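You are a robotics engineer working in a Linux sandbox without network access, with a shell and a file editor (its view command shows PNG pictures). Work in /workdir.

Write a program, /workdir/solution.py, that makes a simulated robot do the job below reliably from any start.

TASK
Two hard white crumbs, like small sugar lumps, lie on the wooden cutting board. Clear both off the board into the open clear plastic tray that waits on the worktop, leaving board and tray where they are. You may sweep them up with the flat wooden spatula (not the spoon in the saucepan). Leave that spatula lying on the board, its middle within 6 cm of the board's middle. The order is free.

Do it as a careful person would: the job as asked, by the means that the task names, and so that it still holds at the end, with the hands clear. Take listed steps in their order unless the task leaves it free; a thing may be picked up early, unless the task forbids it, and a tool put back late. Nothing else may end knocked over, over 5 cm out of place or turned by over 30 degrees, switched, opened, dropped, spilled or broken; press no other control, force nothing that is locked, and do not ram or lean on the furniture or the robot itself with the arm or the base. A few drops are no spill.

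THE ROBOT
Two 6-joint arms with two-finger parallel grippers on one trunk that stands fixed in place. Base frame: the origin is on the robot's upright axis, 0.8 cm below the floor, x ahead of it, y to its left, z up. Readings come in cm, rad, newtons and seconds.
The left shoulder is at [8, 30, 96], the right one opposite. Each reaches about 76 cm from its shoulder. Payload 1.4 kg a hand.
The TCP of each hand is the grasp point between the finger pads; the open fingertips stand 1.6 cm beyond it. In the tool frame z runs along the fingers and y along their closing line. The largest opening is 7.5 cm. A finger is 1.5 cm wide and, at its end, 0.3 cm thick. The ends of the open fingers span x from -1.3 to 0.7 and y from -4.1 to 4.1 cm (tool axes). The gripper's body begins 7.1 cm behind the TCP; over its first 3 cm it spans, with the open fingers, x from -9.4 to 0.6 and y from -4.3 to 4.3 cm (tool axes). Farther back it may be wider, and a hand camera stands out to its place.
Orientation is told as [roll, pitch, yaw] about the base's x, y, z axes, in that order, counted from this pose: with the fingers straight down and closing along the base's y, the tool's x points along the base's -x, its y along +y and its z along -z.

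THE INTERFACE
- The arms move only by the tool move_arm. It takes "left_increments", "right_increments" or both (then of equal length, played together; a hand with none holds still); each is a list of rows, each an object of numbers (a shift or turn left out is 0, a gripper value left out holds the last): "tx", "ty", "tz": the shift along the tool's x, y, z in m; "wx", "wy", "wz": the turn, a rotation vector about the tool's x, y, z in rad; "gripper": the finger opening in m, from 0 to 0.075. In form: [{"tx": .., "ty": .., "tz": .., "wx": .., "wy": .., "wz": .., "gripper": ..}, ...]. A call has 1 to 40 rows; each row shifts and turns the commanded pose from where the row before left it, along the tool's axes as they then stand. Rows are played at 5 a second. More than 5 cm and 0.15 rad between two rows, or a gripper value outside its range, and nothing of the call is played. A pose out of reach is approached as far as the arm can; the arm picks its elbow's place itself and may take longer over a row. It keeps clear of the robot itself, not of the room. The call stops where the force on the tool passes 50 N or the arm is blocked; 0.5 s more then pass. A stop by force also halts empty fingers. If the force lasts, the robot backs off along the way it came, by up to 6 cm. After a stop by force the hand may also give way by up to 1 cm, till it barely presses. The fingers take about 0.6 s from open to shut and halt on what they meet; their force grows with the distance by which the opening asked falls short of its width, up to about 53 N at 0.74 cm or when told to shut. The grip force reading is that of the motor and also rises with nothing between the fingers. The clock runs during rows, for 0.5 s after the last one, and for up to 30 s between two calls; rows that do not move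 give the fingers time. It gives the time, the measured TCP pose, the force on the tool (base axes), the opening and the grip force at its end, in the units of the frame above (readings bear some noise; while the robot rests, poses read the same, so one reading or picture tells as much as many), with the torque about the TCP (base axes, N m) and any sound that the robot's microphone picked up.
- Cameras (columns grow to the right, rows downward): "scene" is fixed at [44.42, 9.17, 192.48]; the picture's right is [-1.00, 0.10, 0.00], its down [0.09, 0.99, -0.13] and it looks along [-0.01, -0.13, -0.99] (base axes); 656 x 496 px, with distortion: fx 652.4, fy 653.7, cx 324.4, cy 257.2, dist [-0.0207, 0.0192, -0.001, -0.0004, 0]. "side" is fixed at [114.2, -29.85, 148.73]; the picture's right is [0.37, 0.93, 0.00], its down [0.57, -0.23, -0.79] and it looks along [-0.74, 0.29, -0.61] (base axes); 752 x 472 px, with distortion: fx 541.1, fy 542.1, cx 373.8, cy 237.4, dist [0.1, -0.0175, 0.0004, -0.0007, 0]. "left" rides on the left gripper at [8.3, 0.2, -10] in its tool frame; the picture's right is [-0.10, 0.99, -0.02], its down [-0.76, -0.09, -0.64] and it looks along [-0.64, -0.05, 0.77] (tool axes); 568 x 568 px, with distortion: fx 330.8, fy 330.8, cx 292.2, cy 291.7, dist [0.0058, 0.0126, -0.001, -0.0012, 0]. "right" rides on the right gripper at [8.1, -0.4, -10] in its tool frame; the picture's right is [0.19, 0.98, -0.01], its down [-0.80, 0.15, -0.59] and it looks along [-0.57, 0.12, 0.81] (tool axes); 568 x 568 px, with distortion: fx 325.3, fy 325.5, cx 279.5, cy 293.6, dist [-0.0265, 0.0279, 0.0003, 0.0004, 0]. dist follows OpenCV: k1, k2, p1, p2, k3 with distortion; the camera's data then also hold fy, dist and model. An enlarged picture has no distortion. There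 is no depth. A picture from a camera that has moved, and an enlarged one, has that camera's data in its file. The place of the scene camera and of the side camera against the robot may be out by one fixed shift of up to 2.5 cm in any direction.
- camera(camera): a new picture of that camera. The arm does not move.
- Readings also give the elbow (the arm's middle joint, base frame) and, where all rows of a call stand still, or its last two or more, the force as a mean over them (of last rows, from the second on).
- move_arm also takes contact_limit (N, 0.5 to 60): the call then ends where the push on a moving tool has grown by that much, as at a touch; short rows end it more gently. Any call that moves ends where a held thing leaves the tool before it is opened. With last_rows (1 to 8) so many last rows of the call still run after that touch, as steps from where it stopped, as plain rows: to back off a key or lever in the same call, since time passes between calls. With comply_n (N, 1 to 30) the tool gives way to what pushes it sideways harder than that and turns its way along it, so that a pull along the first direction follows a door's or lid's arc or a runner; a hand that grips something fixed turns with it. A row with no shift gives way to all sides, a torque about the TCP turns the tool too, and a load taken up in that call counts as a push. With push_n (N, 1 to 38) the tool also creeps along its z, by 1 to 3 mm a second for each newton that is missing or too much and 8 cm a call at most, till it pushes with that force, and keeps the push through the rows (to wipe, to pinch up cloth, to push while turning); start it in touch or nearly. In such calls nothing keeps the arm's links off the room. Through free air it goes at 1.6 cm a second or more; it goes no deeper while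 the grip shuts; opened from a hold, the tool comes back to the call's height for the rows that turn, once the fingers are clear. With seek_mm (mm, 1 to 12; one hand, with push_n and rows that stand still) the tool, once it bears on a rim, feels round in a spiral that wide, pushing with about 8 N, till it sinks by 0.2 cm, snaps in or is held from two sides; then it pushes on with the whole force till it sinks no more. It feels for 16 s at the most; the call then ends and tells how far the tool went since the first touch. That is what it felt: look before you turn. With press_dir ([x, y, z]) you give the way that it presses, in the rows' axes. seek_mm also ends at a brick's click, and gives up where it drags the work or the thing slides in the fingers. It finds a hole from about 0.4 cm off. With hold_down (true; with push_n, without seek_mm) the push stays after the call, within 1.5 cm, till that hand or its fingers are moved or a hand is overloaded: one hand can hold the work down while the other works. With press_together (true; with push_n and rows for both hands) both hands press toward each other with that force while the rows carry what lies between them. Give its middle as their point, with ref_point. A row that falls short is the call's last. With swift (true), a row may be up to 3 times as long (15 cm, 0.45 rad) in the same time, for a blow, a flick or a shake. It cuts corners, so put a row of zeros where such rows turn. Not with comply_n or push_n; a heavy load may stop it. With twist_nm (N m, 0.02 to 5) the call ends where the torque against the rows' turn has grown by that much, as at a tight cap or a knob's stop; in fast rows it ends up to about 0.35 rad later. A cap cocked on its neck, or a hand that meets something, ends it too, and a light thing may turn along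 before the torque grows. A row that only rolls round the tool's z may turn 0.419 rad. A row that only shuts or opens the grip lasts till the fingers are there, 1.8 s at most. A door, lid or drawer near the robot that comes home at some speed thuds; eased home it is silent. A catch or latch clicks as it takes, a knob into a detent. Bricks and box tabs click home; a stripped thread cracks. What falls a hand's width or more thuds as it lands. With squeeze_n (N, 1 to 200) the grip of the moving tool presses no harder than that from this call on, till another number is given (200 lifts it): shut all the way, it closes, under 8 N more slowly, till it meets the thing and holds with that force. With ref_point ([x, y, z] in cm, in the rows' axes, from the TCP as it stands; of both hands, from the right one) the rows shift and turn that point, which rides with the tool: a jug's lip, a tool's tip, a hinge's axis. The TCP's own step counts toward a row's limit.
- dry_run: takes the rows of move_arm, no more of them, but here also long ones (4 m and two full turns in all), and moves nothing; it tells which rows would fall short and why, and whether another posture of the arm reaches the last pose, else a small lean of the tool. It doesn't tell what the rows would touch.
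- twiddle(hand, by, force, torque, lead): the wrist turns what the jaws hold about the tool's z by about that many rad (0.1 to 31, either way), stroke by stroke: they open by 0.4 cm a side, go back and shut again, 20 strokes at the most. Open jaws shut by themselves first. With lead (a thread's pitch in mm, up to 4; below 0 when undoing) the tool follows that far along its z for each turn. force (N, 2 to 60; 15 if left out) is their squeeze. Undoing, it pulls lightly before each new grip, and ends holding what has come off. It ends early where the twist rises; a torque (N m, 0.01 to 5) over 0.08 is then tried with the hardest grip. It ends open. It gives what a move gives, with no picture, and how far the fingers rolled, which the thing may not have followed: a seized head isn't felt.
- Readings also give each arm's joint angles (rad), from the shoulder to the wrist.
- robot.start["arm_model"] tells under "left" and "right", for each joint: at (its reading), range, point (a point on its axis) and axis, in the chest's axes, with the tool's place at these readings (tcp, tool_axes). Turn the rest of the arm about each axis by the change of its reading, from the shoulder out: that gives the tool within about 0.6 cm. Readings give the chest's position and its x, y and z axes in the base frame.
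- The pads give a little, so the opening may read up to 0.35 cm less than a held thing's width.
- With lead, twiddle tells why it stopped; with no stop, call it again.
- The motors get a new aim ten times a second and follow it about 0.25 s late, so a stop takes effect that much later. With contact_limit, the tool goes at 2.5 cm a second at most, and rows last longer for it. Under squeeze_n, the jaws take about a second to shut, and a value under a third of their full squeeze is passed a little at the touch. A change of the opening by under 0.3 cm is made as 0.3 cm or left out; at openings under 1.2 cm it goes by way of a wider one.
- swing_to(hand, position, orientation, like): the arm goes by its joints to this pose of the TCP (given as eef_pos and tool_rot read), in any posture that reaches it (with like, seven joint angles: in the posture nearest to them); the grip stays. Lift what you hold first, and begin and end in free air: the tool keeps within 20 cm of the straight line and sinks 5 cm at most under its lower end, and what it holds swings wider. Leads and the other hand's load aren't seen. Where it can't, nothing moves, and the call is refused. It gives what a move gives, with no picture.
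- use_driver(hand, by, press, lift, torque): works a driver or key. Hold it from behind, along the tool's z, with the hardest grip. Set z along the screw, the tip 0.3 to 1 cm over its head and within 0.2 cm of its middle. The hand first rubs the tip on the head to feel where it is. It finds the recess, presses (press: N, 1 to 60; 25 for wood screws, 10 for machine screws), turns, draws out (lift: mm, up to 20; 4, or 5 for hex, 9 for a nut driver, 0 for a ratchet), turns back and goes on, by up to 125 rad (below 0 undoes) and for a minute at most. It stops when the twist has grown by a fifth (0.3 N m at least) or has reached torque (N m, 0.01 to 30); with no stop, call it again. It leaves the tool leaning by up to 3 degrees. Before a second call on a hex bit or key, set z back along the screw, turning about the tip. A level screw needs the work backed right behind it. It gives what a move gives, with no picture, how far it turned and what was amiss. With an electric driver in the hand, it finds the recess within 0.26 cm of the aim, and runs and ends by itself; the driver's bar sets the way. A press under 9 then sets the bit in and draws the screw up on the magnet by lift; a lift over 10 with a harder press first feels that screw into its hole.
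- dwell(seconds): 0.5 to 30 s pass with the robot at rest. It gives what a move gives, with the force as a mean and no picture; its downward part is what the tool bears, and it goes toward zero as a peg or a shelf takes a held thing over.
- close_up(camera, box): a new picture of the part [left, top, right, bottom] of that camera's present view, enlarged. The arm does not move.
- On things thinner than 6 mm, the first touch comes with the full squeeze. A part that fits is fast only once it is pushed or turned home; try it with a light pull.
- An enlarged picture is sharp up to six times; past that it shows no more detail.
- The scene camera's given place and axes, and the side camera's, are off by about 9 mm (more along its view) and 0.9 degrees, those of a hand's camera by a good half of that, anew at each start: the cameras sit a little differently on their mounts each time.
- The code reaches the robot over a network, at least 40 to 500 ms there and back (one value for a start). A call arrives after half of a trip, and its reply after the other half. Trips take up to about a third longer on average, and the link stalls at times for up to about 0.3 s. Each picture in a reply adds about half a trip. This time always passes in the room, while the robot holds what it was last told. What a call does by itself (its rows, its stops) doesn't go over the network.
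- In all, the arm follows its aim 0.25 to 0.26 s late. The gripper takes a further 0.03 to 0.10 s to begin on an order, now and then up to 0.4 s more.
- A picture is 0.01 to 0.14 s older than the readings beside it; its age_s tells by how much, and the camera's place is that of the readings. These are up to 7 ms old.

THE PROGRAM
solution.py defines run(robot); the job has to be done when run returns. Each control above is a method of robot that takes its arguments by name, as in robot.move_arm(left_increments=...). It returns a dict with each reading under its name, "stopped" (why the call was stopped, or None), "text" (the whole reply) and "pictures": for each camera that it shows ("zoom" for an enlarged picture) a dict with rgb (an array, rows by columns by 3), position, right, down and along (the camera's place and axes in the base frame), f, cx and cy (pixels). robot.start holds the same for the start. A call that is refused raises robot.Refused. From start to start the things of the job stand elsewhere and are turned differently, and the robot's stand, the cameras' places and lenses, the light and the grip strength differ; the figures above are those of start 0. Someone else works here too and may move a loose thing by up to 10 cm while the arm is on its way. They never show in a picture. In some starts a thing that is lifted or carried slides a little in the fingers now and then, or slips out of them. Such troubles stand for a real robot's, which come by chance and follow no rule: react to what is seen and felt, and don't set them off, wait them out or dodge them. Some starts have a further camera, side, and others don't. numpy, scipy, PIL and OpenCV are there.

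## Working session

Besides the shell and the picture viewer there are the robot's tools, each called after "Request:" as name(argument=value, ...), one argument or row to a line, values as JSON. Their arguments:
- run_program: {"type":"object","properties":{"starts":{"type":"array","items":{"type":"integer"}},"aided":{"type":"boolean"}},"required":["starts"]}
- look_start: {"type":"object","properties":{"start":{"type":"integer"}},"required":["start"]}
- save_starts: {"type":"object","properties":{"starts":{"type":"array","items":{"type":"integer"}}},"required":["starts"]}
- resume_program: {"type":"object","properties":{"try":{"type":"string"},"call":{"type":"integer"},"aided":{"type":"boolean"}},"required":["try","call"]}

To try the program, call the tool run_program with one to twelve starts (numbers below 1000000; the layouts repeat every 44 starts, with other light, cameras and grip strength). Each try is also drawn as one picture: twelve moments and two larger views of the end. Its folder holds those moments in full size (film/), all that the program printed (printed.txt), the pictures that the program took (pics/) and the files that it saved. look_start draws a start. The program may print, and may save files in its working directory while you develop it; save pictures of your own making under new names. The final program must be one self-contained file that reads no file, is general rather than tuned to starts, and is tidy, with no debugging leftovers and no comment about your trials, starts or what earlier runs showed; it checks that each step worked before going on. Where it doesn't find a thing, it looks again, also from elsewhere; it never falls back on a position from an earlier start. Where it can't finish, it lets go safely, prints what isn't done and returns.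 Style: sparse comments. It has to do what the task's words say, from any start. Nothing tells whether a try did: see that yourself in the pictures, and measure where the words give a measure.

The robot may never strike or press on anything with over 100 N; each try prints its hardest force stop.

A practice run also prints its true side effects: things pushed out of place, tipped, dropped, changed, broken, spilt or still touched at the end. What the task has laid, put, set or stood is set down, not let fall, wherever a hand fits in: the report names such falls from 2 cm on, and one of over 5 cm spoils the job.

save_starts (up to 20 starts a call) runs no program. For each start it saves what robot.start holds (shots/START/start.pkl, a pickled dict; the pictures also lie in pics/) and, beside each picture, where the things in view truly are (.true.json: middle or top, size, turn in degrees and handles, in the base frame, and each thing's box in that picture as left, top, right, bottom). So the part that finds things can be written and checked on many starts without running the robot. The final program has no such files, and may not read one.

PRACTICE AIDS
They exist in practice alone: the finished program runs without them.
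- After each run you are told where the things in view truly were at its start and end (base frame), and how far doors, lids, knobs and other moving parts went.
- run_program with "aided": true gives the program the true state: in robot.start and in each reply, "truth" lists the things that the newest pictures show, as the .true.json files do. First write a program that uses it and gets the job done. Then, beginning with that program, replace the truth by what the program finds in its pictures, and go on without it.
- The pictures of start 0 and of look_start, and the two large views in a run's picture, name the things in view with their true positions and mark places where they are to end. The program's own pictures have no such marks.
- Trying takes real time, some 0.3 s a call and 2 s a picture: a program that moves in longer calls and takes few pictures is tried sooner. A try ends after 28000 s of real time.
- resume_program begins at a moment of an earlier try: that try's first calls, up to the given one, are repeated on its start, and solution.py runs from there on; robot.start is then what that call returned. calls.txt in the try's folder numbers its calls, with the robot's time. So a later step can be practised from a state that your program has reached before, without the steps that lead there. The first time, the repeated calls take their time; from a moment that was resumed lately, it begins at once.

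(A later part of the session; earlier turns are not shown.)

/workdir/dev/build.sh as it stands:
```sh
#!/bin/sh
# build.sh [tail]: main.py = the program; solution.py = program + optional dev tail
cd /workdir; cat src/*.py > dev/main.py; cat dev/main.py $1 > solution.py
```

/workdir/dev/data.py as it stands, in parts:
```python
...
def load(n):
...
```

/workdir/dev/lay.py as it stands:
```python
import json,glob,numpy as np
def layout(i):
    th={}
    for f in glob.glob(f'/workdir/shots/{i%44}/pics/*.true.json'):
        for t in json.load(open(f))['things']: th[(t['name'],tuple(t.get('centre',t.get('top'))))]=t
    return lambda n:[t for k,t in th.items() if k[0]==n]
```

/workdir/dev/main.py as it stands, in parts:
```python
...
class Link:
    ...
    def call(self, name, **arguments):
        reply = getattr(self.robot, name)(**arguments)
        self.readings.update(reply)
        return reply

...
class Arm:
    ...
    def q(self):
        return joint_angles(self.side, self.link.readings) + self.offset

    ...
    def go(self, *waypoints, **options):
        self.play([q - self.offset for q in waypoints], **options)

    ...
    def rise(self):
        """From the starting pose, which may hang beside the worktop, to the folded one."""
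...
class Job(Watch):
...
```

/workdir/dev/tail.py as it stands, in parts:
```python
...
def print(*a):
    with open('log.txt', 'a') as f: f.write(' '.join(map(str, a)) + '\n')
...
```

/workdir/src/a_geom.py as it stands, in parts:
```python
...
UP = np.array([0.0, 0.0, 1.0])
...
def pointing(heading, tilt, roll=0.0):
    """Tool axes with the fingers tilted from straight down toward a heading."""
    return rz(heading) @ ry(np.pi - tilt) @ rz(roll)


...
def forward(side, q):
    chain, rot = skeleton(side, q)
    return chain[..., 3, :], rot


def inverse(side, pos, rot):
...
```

Request:
run_program(
  starts=[184,186,204,217],
  aided=true,
)

```text
start 184: the program ran to its end; ended at 449 s after 172 calls; force stops 0; side effects: none; picture: runs/011_start184/film.png
truly, at the start (base frame, cm): sugar cube middle [59.4, -20.1, 86.5], turned -102.0 degrees; food box middle [54.1, -2.8, 86.7], turned -168.0 degrees; sugar cube middle [50.4, -18.1, 86.5], turned -102.0 degrees; wooden spatula middle [37.7, -15.7, 84.5], turned 85.0 degrees; board top [52.7, -29.1, 86.0], turned -102.0 degrees; wooden board middle [52.7, -29.1, 85.0], turned -102.0 degrees; small burner cap middle [52.7, 23.7, 86.2], turned -96.0 degrees; small burner crown middle [52.7, 23.7, 85.4], turned -96.0 degrees; wooden spoon middle [54.2, 41.2, 96.3], turned 45.0 degrees; front right ring knob middle [51.0, 10.6, 85.6], turned to 0.0 degrees (shut 0.0, open 160.0); black saucepan middle [55.0, 39.0, 94.8], turned -92.0 degrees; onion middle [66.7, -43.3, 87.6], turned -79.0 degrees; garlic bulb middle [71.0, -28.4, 86.3], turned -23.0 degrees; front left ring knob middle [56.4, 10.0, 85.6], turned to 0.0 degrees (shut 0.0, open 160.0); cutlery drawer middle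 [57.0, 41.3, 71.5], slid to 0.0 (shut 0.0, open 35.3); narrow pan support middle [63.5, 23.5, 86.1], turned -96.0 degrees
truly, at the end (base frame, cm): sugar cube middle [52.9, -3.8, 84.8], turned 14.0 degrees; food box middle [54.1, -2.8, 86.7], turned -168.0 degrees; sugar cube middle [56.5, -1.8, 85.1], turned -1.0 degrees; wooden spatula middle [52.6, -29.8, 86.5], turned 104.0 degrees; board top [52.7, -29.1, 86.0], turned -102.0 degrees; wooden spoon middle [54.2, 41.2, 96.3], turned 45.0 degrees; wooden board middle [52.7, -29.1, 85.0], turned -102.0 degrees; black saucepan middle [55.0, 39.0, 94.8], turned -92.0 degrees; small burner cap middle [52.7, 23.7, 86.2], turned -96.0 degrees; small burner crown middle [52.7, 23.7, 85.4], turned -96.0 degrees
truly, parts that move: front right ring knob turns from 0 (shut) to 160 (open) degrees: 0 at the start, 0 to 0 on the way, 0 at the end; front left ring knob turns from 0 (shut) to 160 (open) degrees: 0 at the start, 0 to 0 on the way, 0 at the end; cutlery drawer slides from 0 (shut) to 353 (open) mm: 0 at the start, 0 to 0 on the way, 0 at the end; spice drawer slides from 0 (shut) to 353 (open) mm: 0 at the start, 0 to 0 on the way, 0 at the end; cloth drawer slides from 0 (shut) to 353 (open) mm: 0 at the start, 0 to 0 on the way, 0 at the end; back left ring knob turns from 0 (shut) to 160 (open) degrees: 0 at the start, 0 to 0 on the way, 0 at the end; back right ring knob turns from 0 (shut) to 160 (open) degrees: 0 at the start, 0 to 0 on the way, 0 at the end; dial turns from 0 (shut) to 355 (open) degrees: 0 at the start, 0 to 0 on the way, 0 at the end

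start 186: the program did not end by itself; ended at 334 s after 140 calls; force stops 0; side effects: none; picture: runs/011_start186/film.png
truly, at the start (base frame, cm): sugar cube middle [63.9, -11.9, 85.8], turned -96.0 degrees; food box middle [60.4, 1.4, 86.0], turned 160.0 degrees; sugar cube middle [54.6, -10.9, 85.8], turned -96.0 degrees; wooden spatula middle [41.5, -5.4, 83.7], turned -84.0 degrees; board top [58.1, -21.6, 85.2], turned -96.0 degrees; small burner cap middle [55.4, 29.4, 85.4], turned -91.0 degrees; small burner crown middle [55.4, 29.4, 84.6], turned -91.0 degrees; wooden board middle [58.1, -21.6, 84.2], turned -96.0 degrees; front right ring knob middle [55.0, 16.2, 84.8], turned to 0.0 degrees (shut 0.0, open 160.0); wooden spoon middle [55.2, 47.1, 95.5], turned 51.0 degrees; front left ring knob middle [60.5, 16.1, 84.8], turned to 0.0 degrees (shut 0.0, open 160.0); black saucepan middle [56.2, 45.0, 94.0], turned -87.0 degrees; narrow pan support middle [66.2, 30.3, 85.4], turned -91.0 degrees; cloth drawer middle [57.2, -20.0, 70.6], slid to 0.0 (shut 0.0, open 35.4); large burner crown middle [55.7, 53.2, 84.6], turned -91.0 degrees; utensil drawer middle [57.6, 14.6, 70.7], slid to 0.0 (shut 0.0, open 35.4)
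truly, at the end (base frame, cm): sugar cube middle [59.3, 4.1, 84.3], turned 64.0 degrees; food box middle [60.4, 1.4, 86.0], turned 160.0 degrees; sugar cube middle [61.3, 2.8, 84.1], turned -33.0 degrees; wooden spatula middle [41.5, -5.4, 83.7], turned -84.0 degrees; board top [58.1, -21.6, 85.2], turned -96.0 degrees; wooden board middle [58.1, -21.6, 84.2], turned -96.0 degrees; garlic bulb middle [73.9, -20.9, 85.6], turned -64.0 degrees; front right ring knob middle [55.0, 16.2, 84.8], turned to 0.0 degrees (shut 0.0, open 160.0); wooden spoon middle [55.2, 47.1, 95.5], turned 51.0 degrees; cloth drawer middle [57.2, -20.0, 70.6], slid to 0.0 (shut 0.0, open 35.4); front left ring knob middle [60.5, 16.1, 84.8], turned to 0.0 degrees (shut 0.0, open 160.0); small burner cap middle [55.4, 29.4, 85.4], turned -91.0 degrees; small burner crown middle [55.4, 29.4, 84.6], turned -91.0 degrees; black saucepan middle [56.2, 45.0, 94.0], turned -87.0 degrees; back left ring knob middle [65.8, 16.1, 84.8], turned to 0.0 degrees (shut 0.0, open 160.0)
truly, parts that move: front right ring knob turns from 0 (shut) to 160 (open) degrees: 0 at the start, 0 to 0 on the way, 0 at the end; front left ring knob turns from 0 (shut) to 160 (open) degrees: 0 at the start, 0 to 0 on the way, 0 at the end; cloth drawer slides from 0 (shut) to 354 (open) mm: 0 at the start, 0 to 0 on the way, 0 at the end; utensil drawer slides from 0 (shut) to 354 (open) mm: 0 at the start, 0 to 0 on the way, 0 at the end; spice drawer slides from 0 (shut) to 354 (open) mm: 0 at the start, 0 to 0 on the way, 0 at the end; back left ring knob turns from 0 (shut) to 160 (open) degrees: 0 at the start, 0 to 0 on the way, 0 at the end; dial turns from 0 (shut) to 355 (open) degrees: 0 at the start, 0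 to 0 on the way, 0 at the end; back right ring knob turns from 0 (shut) to 160 (open) degrees: 0 at the start, 0 to 0 on the way, 0 at the end

start 204: the program ran to its end; ended at 391 s after 185 calls; force stops 0; side effects: none; picture: runs/011_start204/film.png
truly, at the start (base frame, cm): sugar cube middle [73.1, -42.1, 97.6], turned -135.0 degrees; food box middle [76.5, -26.7, 97.9], turned -39.0 degrees; sugar cube middle [65.6, -34.6, 97.6], turned -135.0 degrees; wooden spatula middle [53.4, -28.0, 95.2], turned -149.0 degrees; board top [61.1, -46.6, 96.9], turned -135.0 degrees; cloth drawer middle [51.1, -44.8, 80.4], slid to 0.0 (shut 0.0, open 40.1); wooden board middle [61.1, -46.6, 95.8], turned -135.0 degrees
truly, at the end (base frame, cm): sugar cube middle [77.4, -25.8, 95.9], turned -44.0 degrees; food box middle [76.5, -26.7, 97.9], turned -39.0 degrees; sugar cube middle [80.2, -28.3, 95.9], turned -44.0 degrees; wooden spatula middle [60.7, -46.9, 97.5], turned -167.0 degrees; board top [61.1, -46.6, 96.9], turned -135.0 degrees; wooden board middle [61.1, -46.6, 95.8], turned -135.0 degrees
truly, parts that move: cloth drawer slides from 0 (shut) to 401 (open) mm: 0 at the start, 0 to 0 on the way, 0 at the end; front right ring knob turns from 0 (shut) to 160 (open) degrees: 0 at the start, 0 to 0 on the way, 0 at the end; front left ring knob turns from 0 (shut) to 160 (open) degrees: 0 at the start, 0 to 0 on the way, 0 at the end; back left ring knob turns from 0 (shut) to 160 (open) degrees: 0 at the start, 0 to 0 on the way, 0 at the end; back right ring knob turns from 0 (shut) to 160 (open) degrees: 0 at the start, 0 to 0 on the way, 0 at the end; utensil drawer slides from 0 (shut) to 401 (open) mm: 0 at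 the start, 0 to 0 on the way, 0 at the end; lighter button slides from 0 (shut) to 4 (open) mm: -0 at the start, -0 to -0 on the way, -0 at the end; dial turns from 0 (shut) to 355 (open) degrees: 0 at the start, 0 to 0 on the way, 0 at the end

start 217: the program ran to its end; ended at 482 s after 216 calls; force stops 0; side effects: none; picture: runs/011_start217/film.png
truly, at the start (base frame, cm): sugar cube middle [70.7, -5.5, 88.3], turned -97.0 degrees; food box middle [62.2, 7.2, 88.5], turned -178.0 degrees; sugar cube middle [61.2, -4.4, 88.3], turned -97.0 degrees; wooden spatula middle [45.0, -3.5, 86.2], turned 87.0 degrees; board top [64.7, -15.4, 87.7], turned -97.0 degrees; small burner cap middle [53.4, 30.1, 87.9], turned -88.0 degrees; small burner crown middle [53.4, 30.1, 87.1], turned -88.0 degrees; cloth drawer middle [57.2, -20.4, 72.7], slid to 0.0 (shut 0.0, open 36.3); front right ring knob middle [53.5, 16.5, 87.3], turned to 0.0 degrees (shut 0.0, open 160.0); wooden board middle [64.7, -15.4, 86.7], turned -97.0 degrees; wooden spoon middle [52.4, 48.2, 98.3], turned 53.0 degrees; front left ring knob middle [59.1, 16.7, 87.3], turned to 0.0 degrees (shut 0.0, open 160.0); black saucepan middle [53.5, 46.1, 96.7], turned -84.0 degrees; large burner cap middle [52.7, 54.5, 88.1], turned 43.0 degrees; large burner crown middle [52.7, 54.5, 87.1], turned -88.0 degrees; utensil drawer middle [56.2, 15.1, 72.8], slid to 0.0 (shut 0.0, open 36.3)
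truly, at the end (base frame, cm): sugar cube middle [63.7, 6.0, 86.7], turned -90.0 degrees; food box middle [62.2, 7.2, 88.5], turned -178.0 degrees; sugar cube middle [59.6, 7.5, 86.6], turned -36.0 degrees; wooden spatula middle [64.0, -15.1, 88.3], turned 37.0 degrees; board top [64.7, -15.4, 87.7], turned -97.0 degrees; wooden spoon middle [52.4, 48.2, 98.3], turned 53.0 degrees; small burner cap middle [53.4, 30.1, 87.9], turned -88.0 degrees; small burner crown middle [53.4, 30.1, 87.1], turned -88.0 degrees; black saucepan middle [53.5, 46.1, 96.7], turned -84.0 degrees; front right ring knob middle [53.5, 16.5, 87.3], turned to 0.0 degrees (shut 0.0, open 160.0)
truly, parts that move: cloth drawer slides from 0 (shut) to 363 (open) mm: 0 at the start, 0 to 0 on the way, 0 at the end; front right ring knob turns from 0 (shut) to 160 (open) degrees: 0 at the start, 0 to 0 on the way, 0 at the end; front left ring knob turns from 0 (shut) to 160 (open) degrees: 0 at the start, 0 to 0 on the way, 0 at the end; utensil drawer slides from 0 (shut) to 363 (open) mm: 0 at the start, 0 to 0 on the way, 0 at the end; spice drawer slides from 0 (shut) to 363 (open) mm: 0 at the start, 0 to 0 on the way, 0 at the end; back left ring knob turns from 0 (shut) to 160 (open) degrees: 0 at the start, 0 to 0 on the way, 0 at the end; back right ring knob turns from 0 (shut) to 160 (open) degrees: 0 at the start, 0 to 0 on the way, 0 at the end; dial turns from 0 (shut) to 355 (open) degrees: 0 at the start, 0 to 0 on the way, 0 at the end
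```

```bash
cd /workdir/runs; cat 011_start186/printed.txt | tail -5; tail -2 011_start186/log.txt | cut -c1-200; dmesg 2>/dev/null | tail -3 | cut -c1-200; grep -v "^    #" 011_start217/log.txt | cut -c1-210 | grep -v "view[0-9]* .* True"; tail -qn1 011_*/log.txt | cut -c1-100; du -sh 011_start217
```

```text
    #139 334s r [ 43.55 -13.87 108.24] dp [ 0.14 -0.1  -0.27] dq [-0.3  0.9 -0.6  0.7 -0.4  0.1] F [5.1, 0.3, 2.7] gap 0.0 
  #140 view43 right True 45 play 1.5 noise 0.36 z 85.00
OBSERVE #4 [] t6
  guess_crumbs [2.11, [63.41 -4.37 87.7 ]]
  guess_crumbs [2.63, [63.41 -4.37 87.7 ]]
  find_board Box([ 64.51 -13.52  88.18] 72 [29.19 20.86] h2.1)
  find_board Box([ 64.36 -15.99  87.93] 83 [30.83 20.93] h2.1)
  find_tray [0.59, 0.35, 0.28]Box([62.    6.73 91.58] 2 [15.63  8.69] h5.8)
  find_tray [0.61, 0.37, 0.33, 0.61]Box([62.02  6.73 91.57] 2 [15.61  8.67] h5.8)
  find_spatula [0.70, 0.25, 0.44, 0.32, 0.43, 0.36]Spat([44.73 -3.99 86.46] 88 p0.00 L28.3)
  find_spatula [0.71, 0.71, 0.27, 0.40, 0.43, 0.46, 0.37]Spat([44.73 -4.   86.47] 88 p0.00 L28.3)
  find_crumbs [Box([61.   -4.75 88.99] -4 [1.48 1.48] h1.1), Box([70.46 -5.91 89.01] -4 [1.47 1.47] h1.1)]
PICK_CRUMB #49 [Plan(right 0.7 [60.27 -4.75 89.48] tilt 0.68), Box([61.   -4.75 88.99] -4 [1.48 1.48] h1.1)] t170
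  fit_crumb [0.48, Box([61.1  -4.76 88.99] -4 [1.48 1.48] h1.1)]
   lower #56 [[60.37 -4.76 89.48], ndarray, 0.30] t192
DROP_CRUMB #66 [Plan(right 5.4 [58.72  6.26 92.94] tilt 0.88)] t205
  #69 view22 right False 0 play 0.0 noise 0.50 z 87.93
  fit_tray [0.46, Box([62.08  6.72 91.65] 2 [15.74  8.64] h5.9)]
OBSERVE #81 [] t228
  find_tray [0.58, 0.33, 0.36, 0.58]Box([62.02  6.8  91.66] 1 [15.61  8.78] h5.9)
  find_spatula [0.70, 0.70, 0.12, 0.27, 0.35, 0.44, 0.45]Spat([44.75 -3.86 86.45] 87 p0.00 L28.6)
  find_crumbs [Box([59.43  7.13 87.38] 54 [1.44 1.44] h1.2), Box([70.47 -5.91 89.06] -6 [1.45 1.45] h1.1)]
PICK_SPATULA #94 [Plan(right 5.6 [44.7  -4.81 87.51] tilt 0.60)] t268
  #99 view31 right False 0 play 0.0 noise 0.50 z 87.93
  fit_spatula [0.27, Spat([44.3  -3.93 86.45] 88 p0.00 L28.6)]
   lower #99 [[44.27 -4.88 87.51], ndarray, 1.30] t282
SWEEP #109 [Plan(right 2.4 [ 63.15 -17.07  91.74] tilt 0.97), Box([70.47 -5.91 89.06] -6 [1.45 1.45] h1.1)] t297
   lower #112 [[ 70.79 -18.77  91.74], ndarray, int] t305
  #132 view35 side False 0 play 0.0 noise 0.50 z 87.93
  find_crumbs [Box([ 53.73 -30.05  89.14] 33 [1.51 1.51] h1.2), Box([64.17 -4.43 89.07] -15 [1.43 1.43] h1.1)]
LAY_SPATULA #132 [Plan(right 1.4 [ 62.58 -16.38  89.53] tilt 0.60)] t339
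   lower #135 [[ 62.58 -16.38  89.53], ndarray, 0.30] t346
OBSERVE #145 [] t359
  #157 view42 side False 0 play 0.0 noise 0.50 z 87.93
  find_tray [0.56, 0.40, 0.37, 0.56]Box([62.02  6.71 91.59] 3 [15.66  8.69] h5.8)
  find_spatula [0.60, 0.56, 0.33, 0.22, 0.15, 0.60, 0.49]Spat([ 63.85 -15.57  88.49] 38 p0.00 L28.5)
  find_crumbs [Box([59.44  7.13 87.41] -32 [1.44 1.44] h1.2), Box([64.17 -4.5  88.94] -14 [1.5 1.5] h1.0)]
PICK_CRUMB #157 [Plan(right 1.9 [63.35 -4.51 89.4 ] tilt 0.80), Box([64.17 -4.5  88.94] -14 [1.5 1.5] h1.0)] t396
  #162 view43 right False 0 play 0.0 noise 0.50 z 87.93
  fit_crumb [0.24, Box([63.83 -4.45 88.94] -11 [1.5 1.5] h1.0)]
Looking again: the crumb is no longer there.
OBSERVE #163 [] t410
  #175 view49 side False 0 play 0.0 noise 0.50 z 87.93
  find_tray [0.54, 0.33, 0.42, 0.54]Box([62.04  6.77 91.61] 1 [15.49  8.8 ] h5.8)
  find_spatula [0.61, 0.35, 0.40, 0.54, 0.25, 0.61, 0.52]Spat([ 63.74 -15.69  88.43] 37 p0.00 L28.4)
  find_crumbs [Box([59.44  7.11 87.45] 53 [1.44 1.44] h1.2), Box([64.14 -4.5  89.04] -9 [1.51 1.51] h1.1)]
PICK_CRUMB #175 [Plan(right 1.5 [63.32 -4.51 89.4 ] tilt 0.80), Box([64.14 -4.5  89.04] -9 [1.51 1.51] h1.1)] t445
  #180 view50 right False 0 play 0.0 noise 0.50 z 87.93
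  fit_crumb [0.42, Box([65.27 -3.37 89.04] -10 [1.51 1.51] h1.1)]
   lower #180 [[64.45 -3.37 89.4 ], ndarray, 0.30] t456
DROP_CRUMB #188 [Plan(right 5.6 [62.02  6.51 92.51] tilt 0.98)] t471
  #191 view51 right False 0 play 0.0 noise 0.50 z 87.93
  #193 view53 side False 0 play 0.0 noise 0.50 z 87.93
  fit_tray [0.41, Box([62.14  6.72 91.62] 2 [15.76  8.67] h5.8)]
OBSERVE #203 [] t494
  #216 view59 side False 0 play 0.0 noise 0.50 z 87.93
  find_tray [0.51, 0.38, 0.38, 0.51]Box([62.04  6.72 91.59] 3 [15.67  8.64] h5.8)
  find_spatula [0.61, 0.52, 0.14, 0.35, 0.30, 0.60, 0.50]Spat([ 63.86 -15.62  88.48] 38 p0.00 L28.5)
  find_crumbs [Box([63.55  5.71 87.59] -2 [1.31 1.31] h1.4), Box([59.42  7.11 87.45] 54 [1.46 1.46] h1.2)]
END real time 531 cpu 113
END real time 463 cpu 101
  #140 view43 right True 45 play 1.5 noise 0.36 z 85.00
END real time 435 cpu 79
END real time 531 cpu 113
107M	011_start217
```

View /workdir/runs/011_start217/film.png

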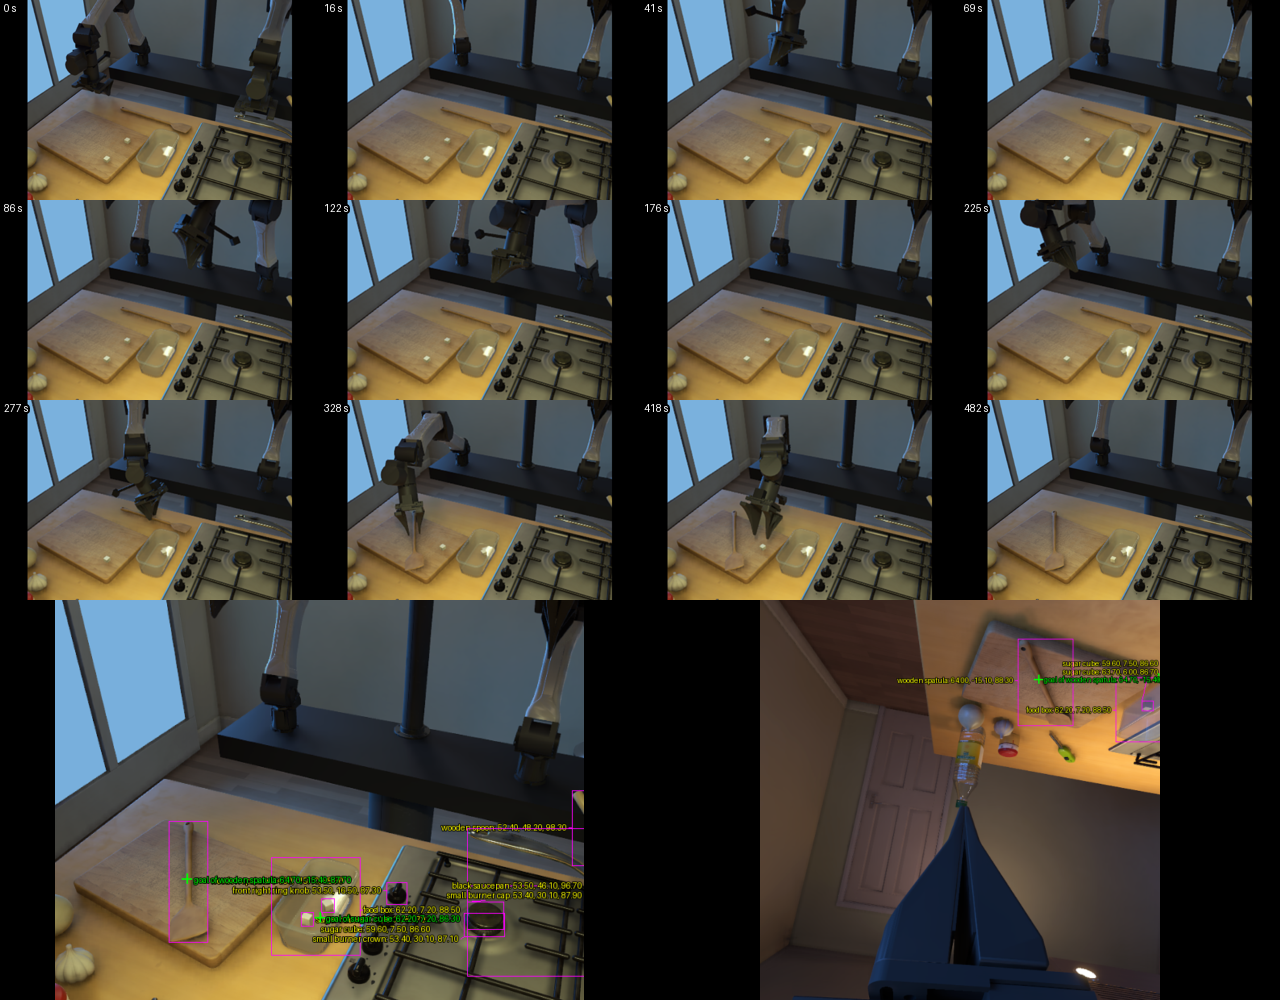

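View /workdir/dev/v.png

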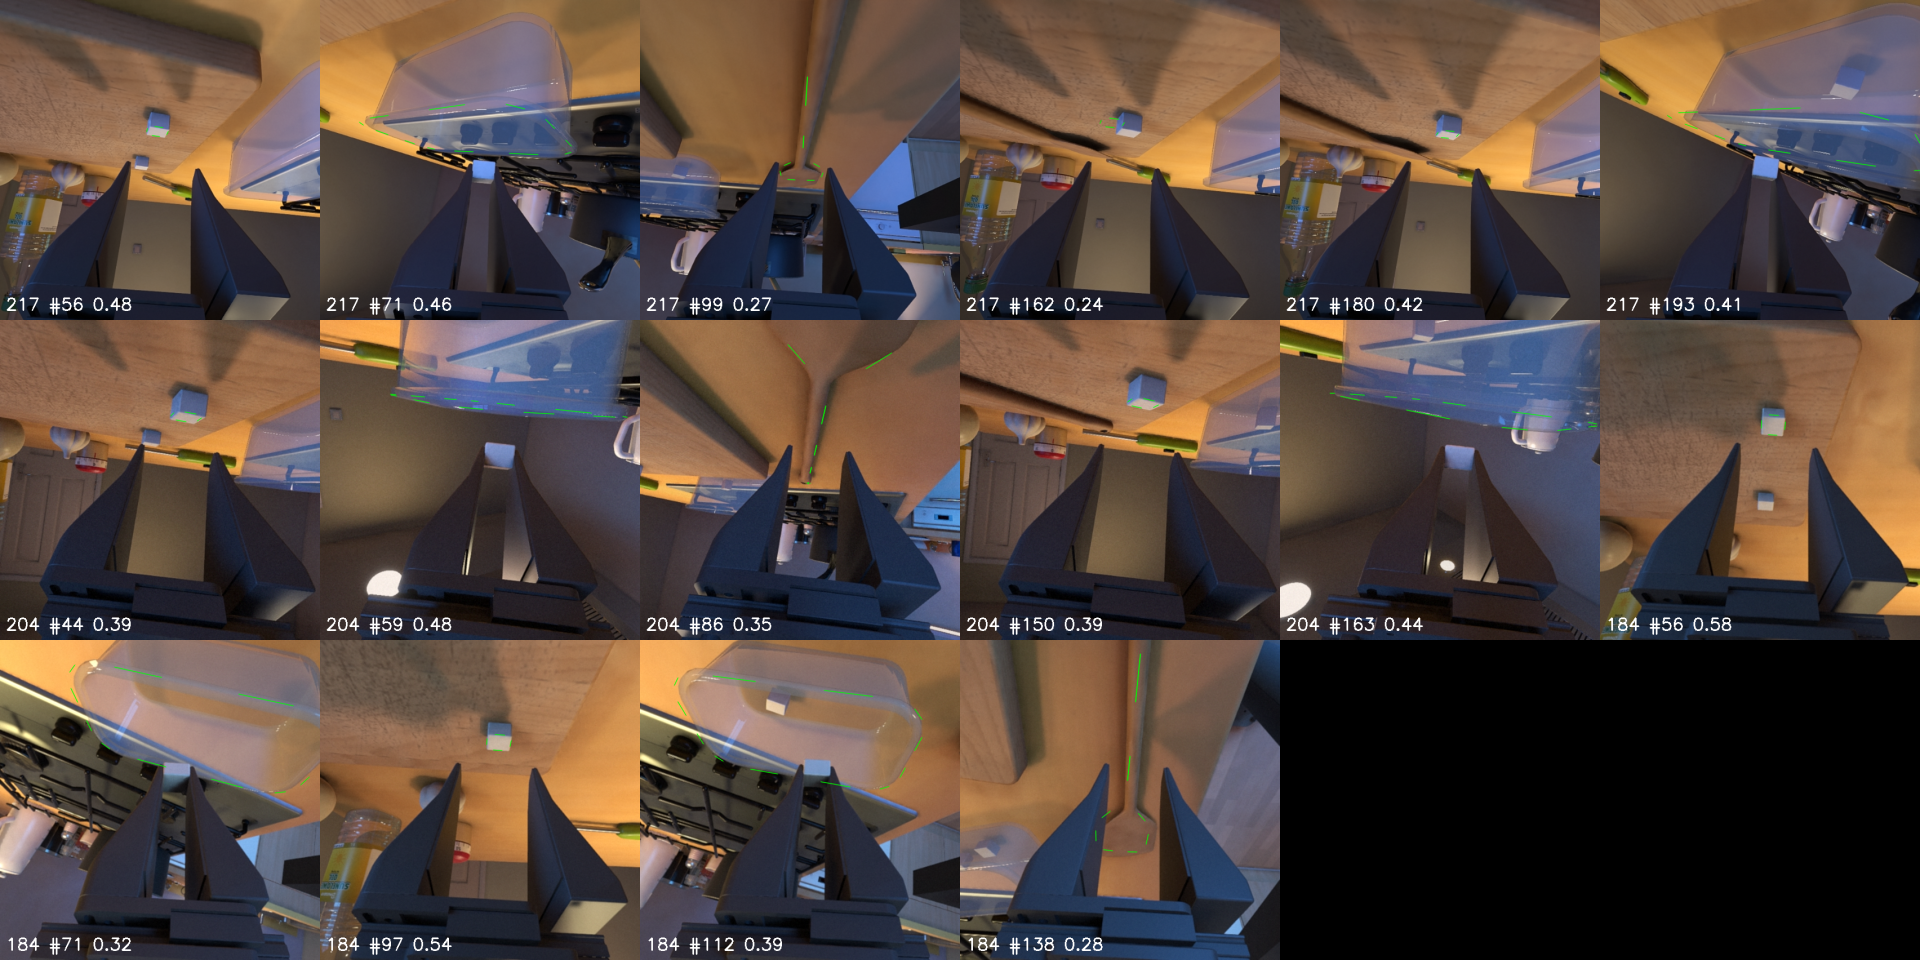

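```bash
cd /workdir; cat > dev/tail_exp.py <<'EOF'


def run(robot):
    import pickle
    job = Job(robot); LOG = []
    for arm in job.arms: arm.rise()
    arm = job.arms[1]; rot = pointing(0.2, 0.7); p = np.array([57., -18, 108])
    def rec(tag): LOG.append((tag, job.link.readings['time_s'], arm.command.copy(), arm.q.copy(), job.link.readings['right_force'], job.link.readings['right_moment']))
    def to(dz, tag, **k): arm.go(inverse('right', p + dz * UP, rot), **k); rec(tag)
    to(3.5, 'go')
    for _ in range(5): to(3.5, 'wait')
    to(0, 'fast', pace=.4)
    for _ in range(4): to(0, 'wait')
    for _ in range(3): job.link.call('dwell', seconds=1.5); rec('dwell')
    for pace in (.1, .04):
        to(3.5, 'up', pace=.4); to(0, 'slow%g' % pace, pace=pace)
        for _ in range(2): to(0, 'wait')
    to(3.5, 'up', pace=.4); to(0, 'fastwait', pace=.4, wait=10)
    to(3.5, 'up', pace=.4)
    for dz in np.arange(3, -.1, -.5): to(dz, 'step')
    pickle.dump(LOG, open('exp.pkl', 'wb'))
EOF
sh dev/build.sh dev/tail_exp.py
```

```text
(no output)
```

Request:
run_program(
  starts=[217,184],
  aided=true,
)

```text
start 217: the program ran to its end; ended at 64 s after 37 calls; force stops 0; side effects: none; picture: runs/012_start217/film.png
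truly, at the start (base frame, cm): sugar cube middle [70.7, -5.5, 88.3], turned -97.0 degrees; food box middle [62.2, 7.2, 88.5], turned -178.0 degrees; sugar cube middle [61.2, -4.4, 88.3], turned -97.0 degrees; wooden spatula middle [45.0, -3.5, 86.2], turned 87.0 degrees; board top [64.7, -15.4, 87.7], turned -97.0 degrees; small burner cap middle [53.4, 30.1, 87.9], turned -88.0 degrees; small burner crown middle [53.4, 30.1, 87.1], turned -88.0 degrees; cloth drawer middle [57.2, -20.4, 72.7], slid to 0.0 (shut 0.0, open 36.3); front right ring knob middle [53.5, 16.5, 87.3], turned to 0.0 degrees (shut 0.0, open 160.0); wooden board middle [64.7, -15.4, 86.7], turned -97.0 degrees; wooden spoon middle [52.4, 48.2, 98.3], turned 53.0 degrees; front left ring knob middle [59.1, 16.7, 87.3], turned to 0.0 degrees (shut 0.0, open 160.0); black saucepan middle [53.5, 46.1, 96.7], turned -84.0 degrees; large burner cap middle [52.7, 54.5, 88.1], turned 43.0 degrees; large burner crown middle [52.7, 54.5, 87.1], turned -88.0 degrees; utensil drawer middle [56.2, 15.1, 72.8], slid to 0.0 (shut 0.0, open 36.3)
truly, at the end (base frame, cm): sugar cube middle [70.7, -5.5, 88.3], turned -97.0 degrees; food box middle [62.2, 7.2, 88.5], turned -178.0 degrees; sugar cube middle [61.2, -4.4, 88.3], turned -97.0 degrees; wooden spatula middle [45.0, -3.5, 86.2], turned 87.0 degrees; board top [64.7, -15.4, 87.7], turned -97.0 degrees; wooden board middle [64.7, -15.4, 86.7], turned -97.0 degrees; onion middle [80.7, -28.2, 89.1], turned -70.0 degrees; cloth drawer middle [57.2, -20.4, 72.7], slid to 0.0 (shut 0.0, open 36.3); garlic bulb middle [85.5, -18.5, 88.1], turned -4.0 degrees; lid middle [93.7, -26.0, 109.6], turned -68.0 degrees; wooden spoon middle [52.4, 48.2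, 98.3], turned 53.0 degrees; sunflower oil bottle middle [93.7, -26.0, 97.9], turned -68.0 degrees; front right ring knob middle [53.5, 16.5, 87.3], turned to 0.0 degrees (shut 0.0, open 160.0); front left ring knob middle [59.1, 16.7, 87.3], turned to 0.0 degrees (shut 0.0, open 160.0); dial middle [93.3, -14.6, 90.3], turned to 0.0 degrees (shut 0.0, open 355.0); back left ring knob middle [64.6, 16.9, 87.3], turned to 0.0 degrees (shut 0.0, open 160.0)
truly, parts that move: cloth drawer slides from 0 (shut) to 363 (open) mm: 0 at the start, 0 to 0 on the way, 0 at the end; front right ring knob turns from 0 (shut) to 160 (open) degrees: 0 at the start, 0 to 0 on the way, 0 at the end; front left ring knob turns from 0 (shut) to 160 (open) degrees: 0 at the start, 0 to 0 on the way, 0 at the end; utensil drawer slides from 0 (shut) to 363 (open) mm: 0 at the start, 0 to 0 on the way, 0 at the end; spice drawer slides from 0 (shut) to 363 (open) mm: 0 at the start, 0 to 0 on the way, 0 at the end; back left ring knob turns from 0 (shut) to 160 (open) degrees: 0 at the start, 0 to 0 on the way, 0 at the end; dial turns from 0 (shut) to 355 (open) degrees: 0 at the start, 0 to 0 on the way, 0 at the end

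start 184: the program ran to its end; ended at 70 s after 37 calls; force stops 0; side effects: none; picture: runs/012_start184/film.png
truly, at the start (base frame, cm): sugar cube middle [59.4, -20.1, 86.5], turned -102.0 degrees; food box middle [54.1, -2.8, 86.7], turned -168.0 degrees; sugar cube middle [50.4, -18.1, 86.5], turned -102.0 degrees; wooden spatula middle [37.7, -15.7, 84.5], turned 85.0 degrees; board top [52.7, -29.1, 86.0], turned -102.0 degrees; wooden board middle [52.7, -29.1, 85.0], turned -102.0 degrees; small burner cap middle [52.7, 23.7, 86.2], turned -96.0 degrees; small burner crown middle [52.7, 23.7, 85.4], turned -96.0 degrees; wooden spoon middle [54.2, 41.2, 96.3], turned 45.0 degrees; front right ring knob middle [51.0, 10.6, 85.6], turned to 0.0 degrees (shut 0.0, open 160.0); black saucepan middle [55.0, 39.0, 94.8], turned -92.0 degrees; onion middle [66.7, -43.3, 87.6], turned -79.0 degrees; garlic bulb middle [71.0, -28.4, 86.3], turned -23.0 degrees; front left ring knob middle [56.4, 10.0, 85.6], turned to 0.0 degrees (shut 0.0, open 160.0); cutlery drawer middle [57.0, 41.3, 71.5], slid to 0.0 (shut 0.0, open 35.3); narrow pan support middle [63.5, 23.5, 86.1], turned -96.0 degrees
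truly, at the end (base frame, cm): sugar cube middle [59.4, -20.1, 86.5], turned -102.0 degrees; food box middle [54.1, -2.8, 86.7], turned -168.0 degrees; sugar cube middle [50.4, -18.1, 86.5], turned -102.0 degrees; wooden spatula middle [37.7, -15.7, 84.5], turned 85.0 degrees; board top [52.7, -29.1, 86.0], turned -102.0 degrees; wooden board middle [52.7, -29.1, 85.0], turned -102.0 degrees; garlic bulb middle [71.0, -28.4, 86.3], turned -23.0 degrees; lid middle [78.9, -42.6, 109.2], turned -76.0 degrees; onion middle [66.7, -43.3, 87.6], turned -79.0 degrees; back left ring knob middle [61.7, 9.4, 85.6], turned to 0.0 degrees (shut 0.0, open 160.0); front left ring knob middle [56.4, 10.0, 85.6], turned to 0.0 degrees (shut 0.0, open 160.0); sunflower oil bottle middle [78.9, -42.6, 96.8], turned -76.0 degrees; dial middle [84.1, -31.1, 88.5], turned to 0.0 degrees (shut 0.0, open 355.0); back right ring knob middle [66.7, 8.8, 85.6], turned to 0.0 degrees (shut 0.0, open 160.0); front right ring knob middle [51.0, 10.6, 85.6], turned to 0.0 degrees (shut 0.0, open 160.0); kitchen timer middle [84.1, -31.1, 85.6], turned -66.0 degrees
truly, parts that move: front right ring knob turns from 0 (shut) to 160 (open) degrees: 0 at the start, 0 to 0 on the way, 0 at the end; front left ring knob turns from 0 (shut) to 160 (open) degrees: 0 at the start, 0 to 0 on the way, 0 at the end; cutlery drawer slides from 0 (shut) to 353 (open) mm: 0 at the start, 0 to 0 on the way, 0 at the end; spice drawer slides from 0 (shut) to 353 (open) mm: 0 at the start, 0 to 0 on the way, 0 at the end; back left ring knob turns from 0 (shut) to 160 (open) degrees: 0 at the start, 0 to 0 on the way, 0 at the end; dial turns from 0 (shut) to 355 (open) degrees: 0 at the start, 0 to 0 on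 the way, 0 at the end; back right ring knob turns from 0 (shut) to 160 (open) degrees: 0 at the start, 0 to 0 on the way, 0 at the end
```

```bash
cd /workdir/dev; cat > t25.py <<'EOF'
from data import *
L=[pickle.load(open(f'../runs/012_start{n}/exp.pkl','rb')) for n in (217,184)]
for rows in zip(*L):
    print('%-8s'%rows[0][0],' | '.join('%s %s Fx %5.1f'%(' '.join('%5.2f'%x for x in forward('right',q)[0]-forward('right',c)[0]),' '.join('%4.1f'%x for x in np.degrees(q-c)[:4]),F[0]) for _,t,c,q,F,M in rows))
EOF
python t25.py
```

```text
go        0.10 -0.27  0.55 -0.4  0.8 -2.8  1.2 Fx  -4.6 | -0.04 -0.16  0.36 -0.2 -2.5  4.1 -2.4 Fx  -7.9
wait      0.10 -0.27  0.55 -0.4  0.8 -2.8  1.2 Fx  -2.9 | -0.03 -0.17  0.36 -0.2 -2.5  4.1 -2.4 Fx  -6.3
wait      0.10 -0.27  0.55 -0.4  0.8 -2.8  1.2 Fx  -3.9 | -0.03 -0.17  0.36 -0.2 -2.5  4.1 -2.4 Fx  -5.6
wait      0.10 -0.27  0.55 -0.4  0.8 -2.8  1.2 Fx  -4.0 | -0.03 -0.17  0.36 -0.2 -2.5  4.1 -2.4 Fx  -4.6
wait      0.10 -0.27  0.55 -0.4  0.8 -2.8  1.2 Fx  -4.6 | -0.03 -0.17  0.36 -0.2 -2.5  4.1 -2.4 Fx  -5.6
wait      0.10 -0.27  0.55 -0.4  0.8 -2.8  1.2 Fx  -3.0 | -0.03 -0.17  0.36 -0.2 -2.5  4.1 -2.4 Fx  -5.8
fast      0.02 -0.02 -0.76 -0.0  0.6  0.3  0.2 Fx  -4.5 | -0.01 -0.20 -0.63 -0.2  0.8 -0.4  0.7 Fx  -1.9
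wait      0.01  0.01 -0.76 -0.0  0.6  0.3  0.2 Fx  -0.3 |  0.01 -0.19 -0.61 -0.2  0.8 -0.4  0.7 Fx  -1.0
wait      0.01  0.01 -0.76 -0.0  0.6  0.3  0.2 Fx  -1.8 |  0.01 -0.19 -0.61 -0.2  0.8 -0.4  0.7 Fx  -1.1
wait      0.01  0.01 -0.76 -0.0  0.6  0.3  0.2 Fx  -0.9 |  0.01 -0.19 -0.61 -0.2  0.8 -0.4  0.7 Fx  -1.2
wait      0.01  0.01 -0.76 -0.0  0.6  0.3  0.2 Fx  -1.4 |  0.01 -0.19 -0.61 -0.2  0.8 -0.4  0.7 Fx  -0.6
dwell     0.01  0.01 -0.76 -0.0  0.6  0.3  0.2 Fx  -0.7 |  0.01 -0.19 -0.61 -0.2  0.8 -0.4  0.7 Fx  -1.6
dwell     0.01  0.01 -0.76 -0.0  0.6  0.3  0.2 Fx  -0.4 |  0.01 -0.19 -0.61 -0.2  0.8 -0.4  0.7 Fx  -0.9
dwell     0.01  0.01 -0.76 -0.0  0.6  0.3  0.2 Fx  -0.6 |  0.01 -0.19 -0.61 -0.2  0.8 -0.4  0.7 Fx  -0.3
up       -0.05  0.01  0.20  0.0 -0.8  1.1 -0.7 Fx  -6.9 |  0.01 -0.08  0.00 -0.1 -0.7  1.4 -0.8 Fx  -4.0
slow0.1   0.08 -0.08 -0.74 -0.1  0.9 -0.3  0.4 Fx  -0.4 |  0.05 -0.09 -0.67 -0.1  0.8 -0.2  0.4 Fx  12.0
wait      0.08 -0.08 -0.74 -0.1  0.9 -0.3  0.4 Fx   2.0 |  0.06 -0.09 -0.63 -0.1  0.8 -0.3  0.4 Fx   7.0
wait      0.08 -0.08 -0.74 -0.1  0.9 -0.3  0.4 Fx   3.1 |  0.06 -0.09 -0.63 -0.1  0.8 -0.3  0.4 Fx   6.6
up       -0.08 -0.08  0.05 -0.0 -1.0  1.8 -0.8 Fx  -8.9 |  0.07 -0.19 -0.11 -0.2 -0.6  1.4 -0.8 Fx  -6.8
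slow0.04  0.13 -0.16 -0.75 -0.2  0.8  0.0  0.2 Fx   6.9 |  0.11 -0.14 -0.67 -0.2  0.9 -0.4  0.4 Fx   3.3
wait      0.13 -0.16 -0.75 -0.2  0.8  0.0  0.2 Fx   6.7 |  0.11 -0.14 -0.67 -0.2  0.9 -0.4  0.4 Fx   2.1
wait      0.13 -0.16 -0.75 -0.2  0.8  0.0  0.2 Fx   6.2 |  0.11 -0.14 -0.67 -0.2  0.9 -0.4  0.4 Fx   3.8
up        0.06 -0.06  0.10 -0.1 -0.0 -0.2 -0.0 Fx  -4.8 |  0.09 -0.20  0.18 -0.4 -1.3  2.2 -1.5 Fx  -8.7
fastwait  0.08 -0.13 -0.78 -0.2  0.3  0.9 -0.4 Fx   1.7 |  0.06 -0.11 -0.84 -0.2  0.9 -0.1  0.4 Fx   3.3
up        0.08 -0.07  0.03 -0.1 -0.7  1.4 -1.0 Fx   4.4 |  0.02 -0.23  0.31 -0.4 -1.7  2.6 -1.6 Fx  -8.8
step     -0.08 -0.07 -0.09 -0.1 -1.0  2.1 -1.0 Fx   5.0 | -0.11 -0.16  0.28 -0.2 -1.9  3.0 -1.6 Fx   1.8
step     -0.11 -0.08  0.08 -0.1 -1.4  2.5 -1.2 Fx   2.0 | -0.21 -0.18  0.34 -0.2 -2.2  3.4 -1.6 Fx  -5.8
step     -0.33 -0.13  0.31 -0.1 -1.8  2.6 -0.8 Fx  -7.8 | -0.14 -0.27  0.47 -0.4 -2.3  3.4 -1.8 Fx   4.5
step     -0.21 -0.10  0.39 -0.1 -1.5  1.9 -0.8 Fx  -2.1 | -0.24 -0.19  0.26 -0.2 -2.2  3.5 -1.6 Fx  -5.0
step      0.11 -0.09 -0.60 -0.2  0.6  0.0  0.2 Fx   8.8 |  0.10 -0.14 -0.70 -0.2  0.2  1.0 -0.4 Fx   7.4
step      0.17 -0.08 -0.76 -0.2  1.0 -0.3  0.3 Fx   7.0 |  0.10 -0.14 -0.78 -0.2  0.3  1.0 -0.4 Fx   8.9
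step      0.11 -0.09 -0.84 -0.2  0.7  0.3  0.0 Fx  10.4 |  0.15 -0.13 -0.74 -0.2  0.4  0.8 -0.5 Fx  12.4
```

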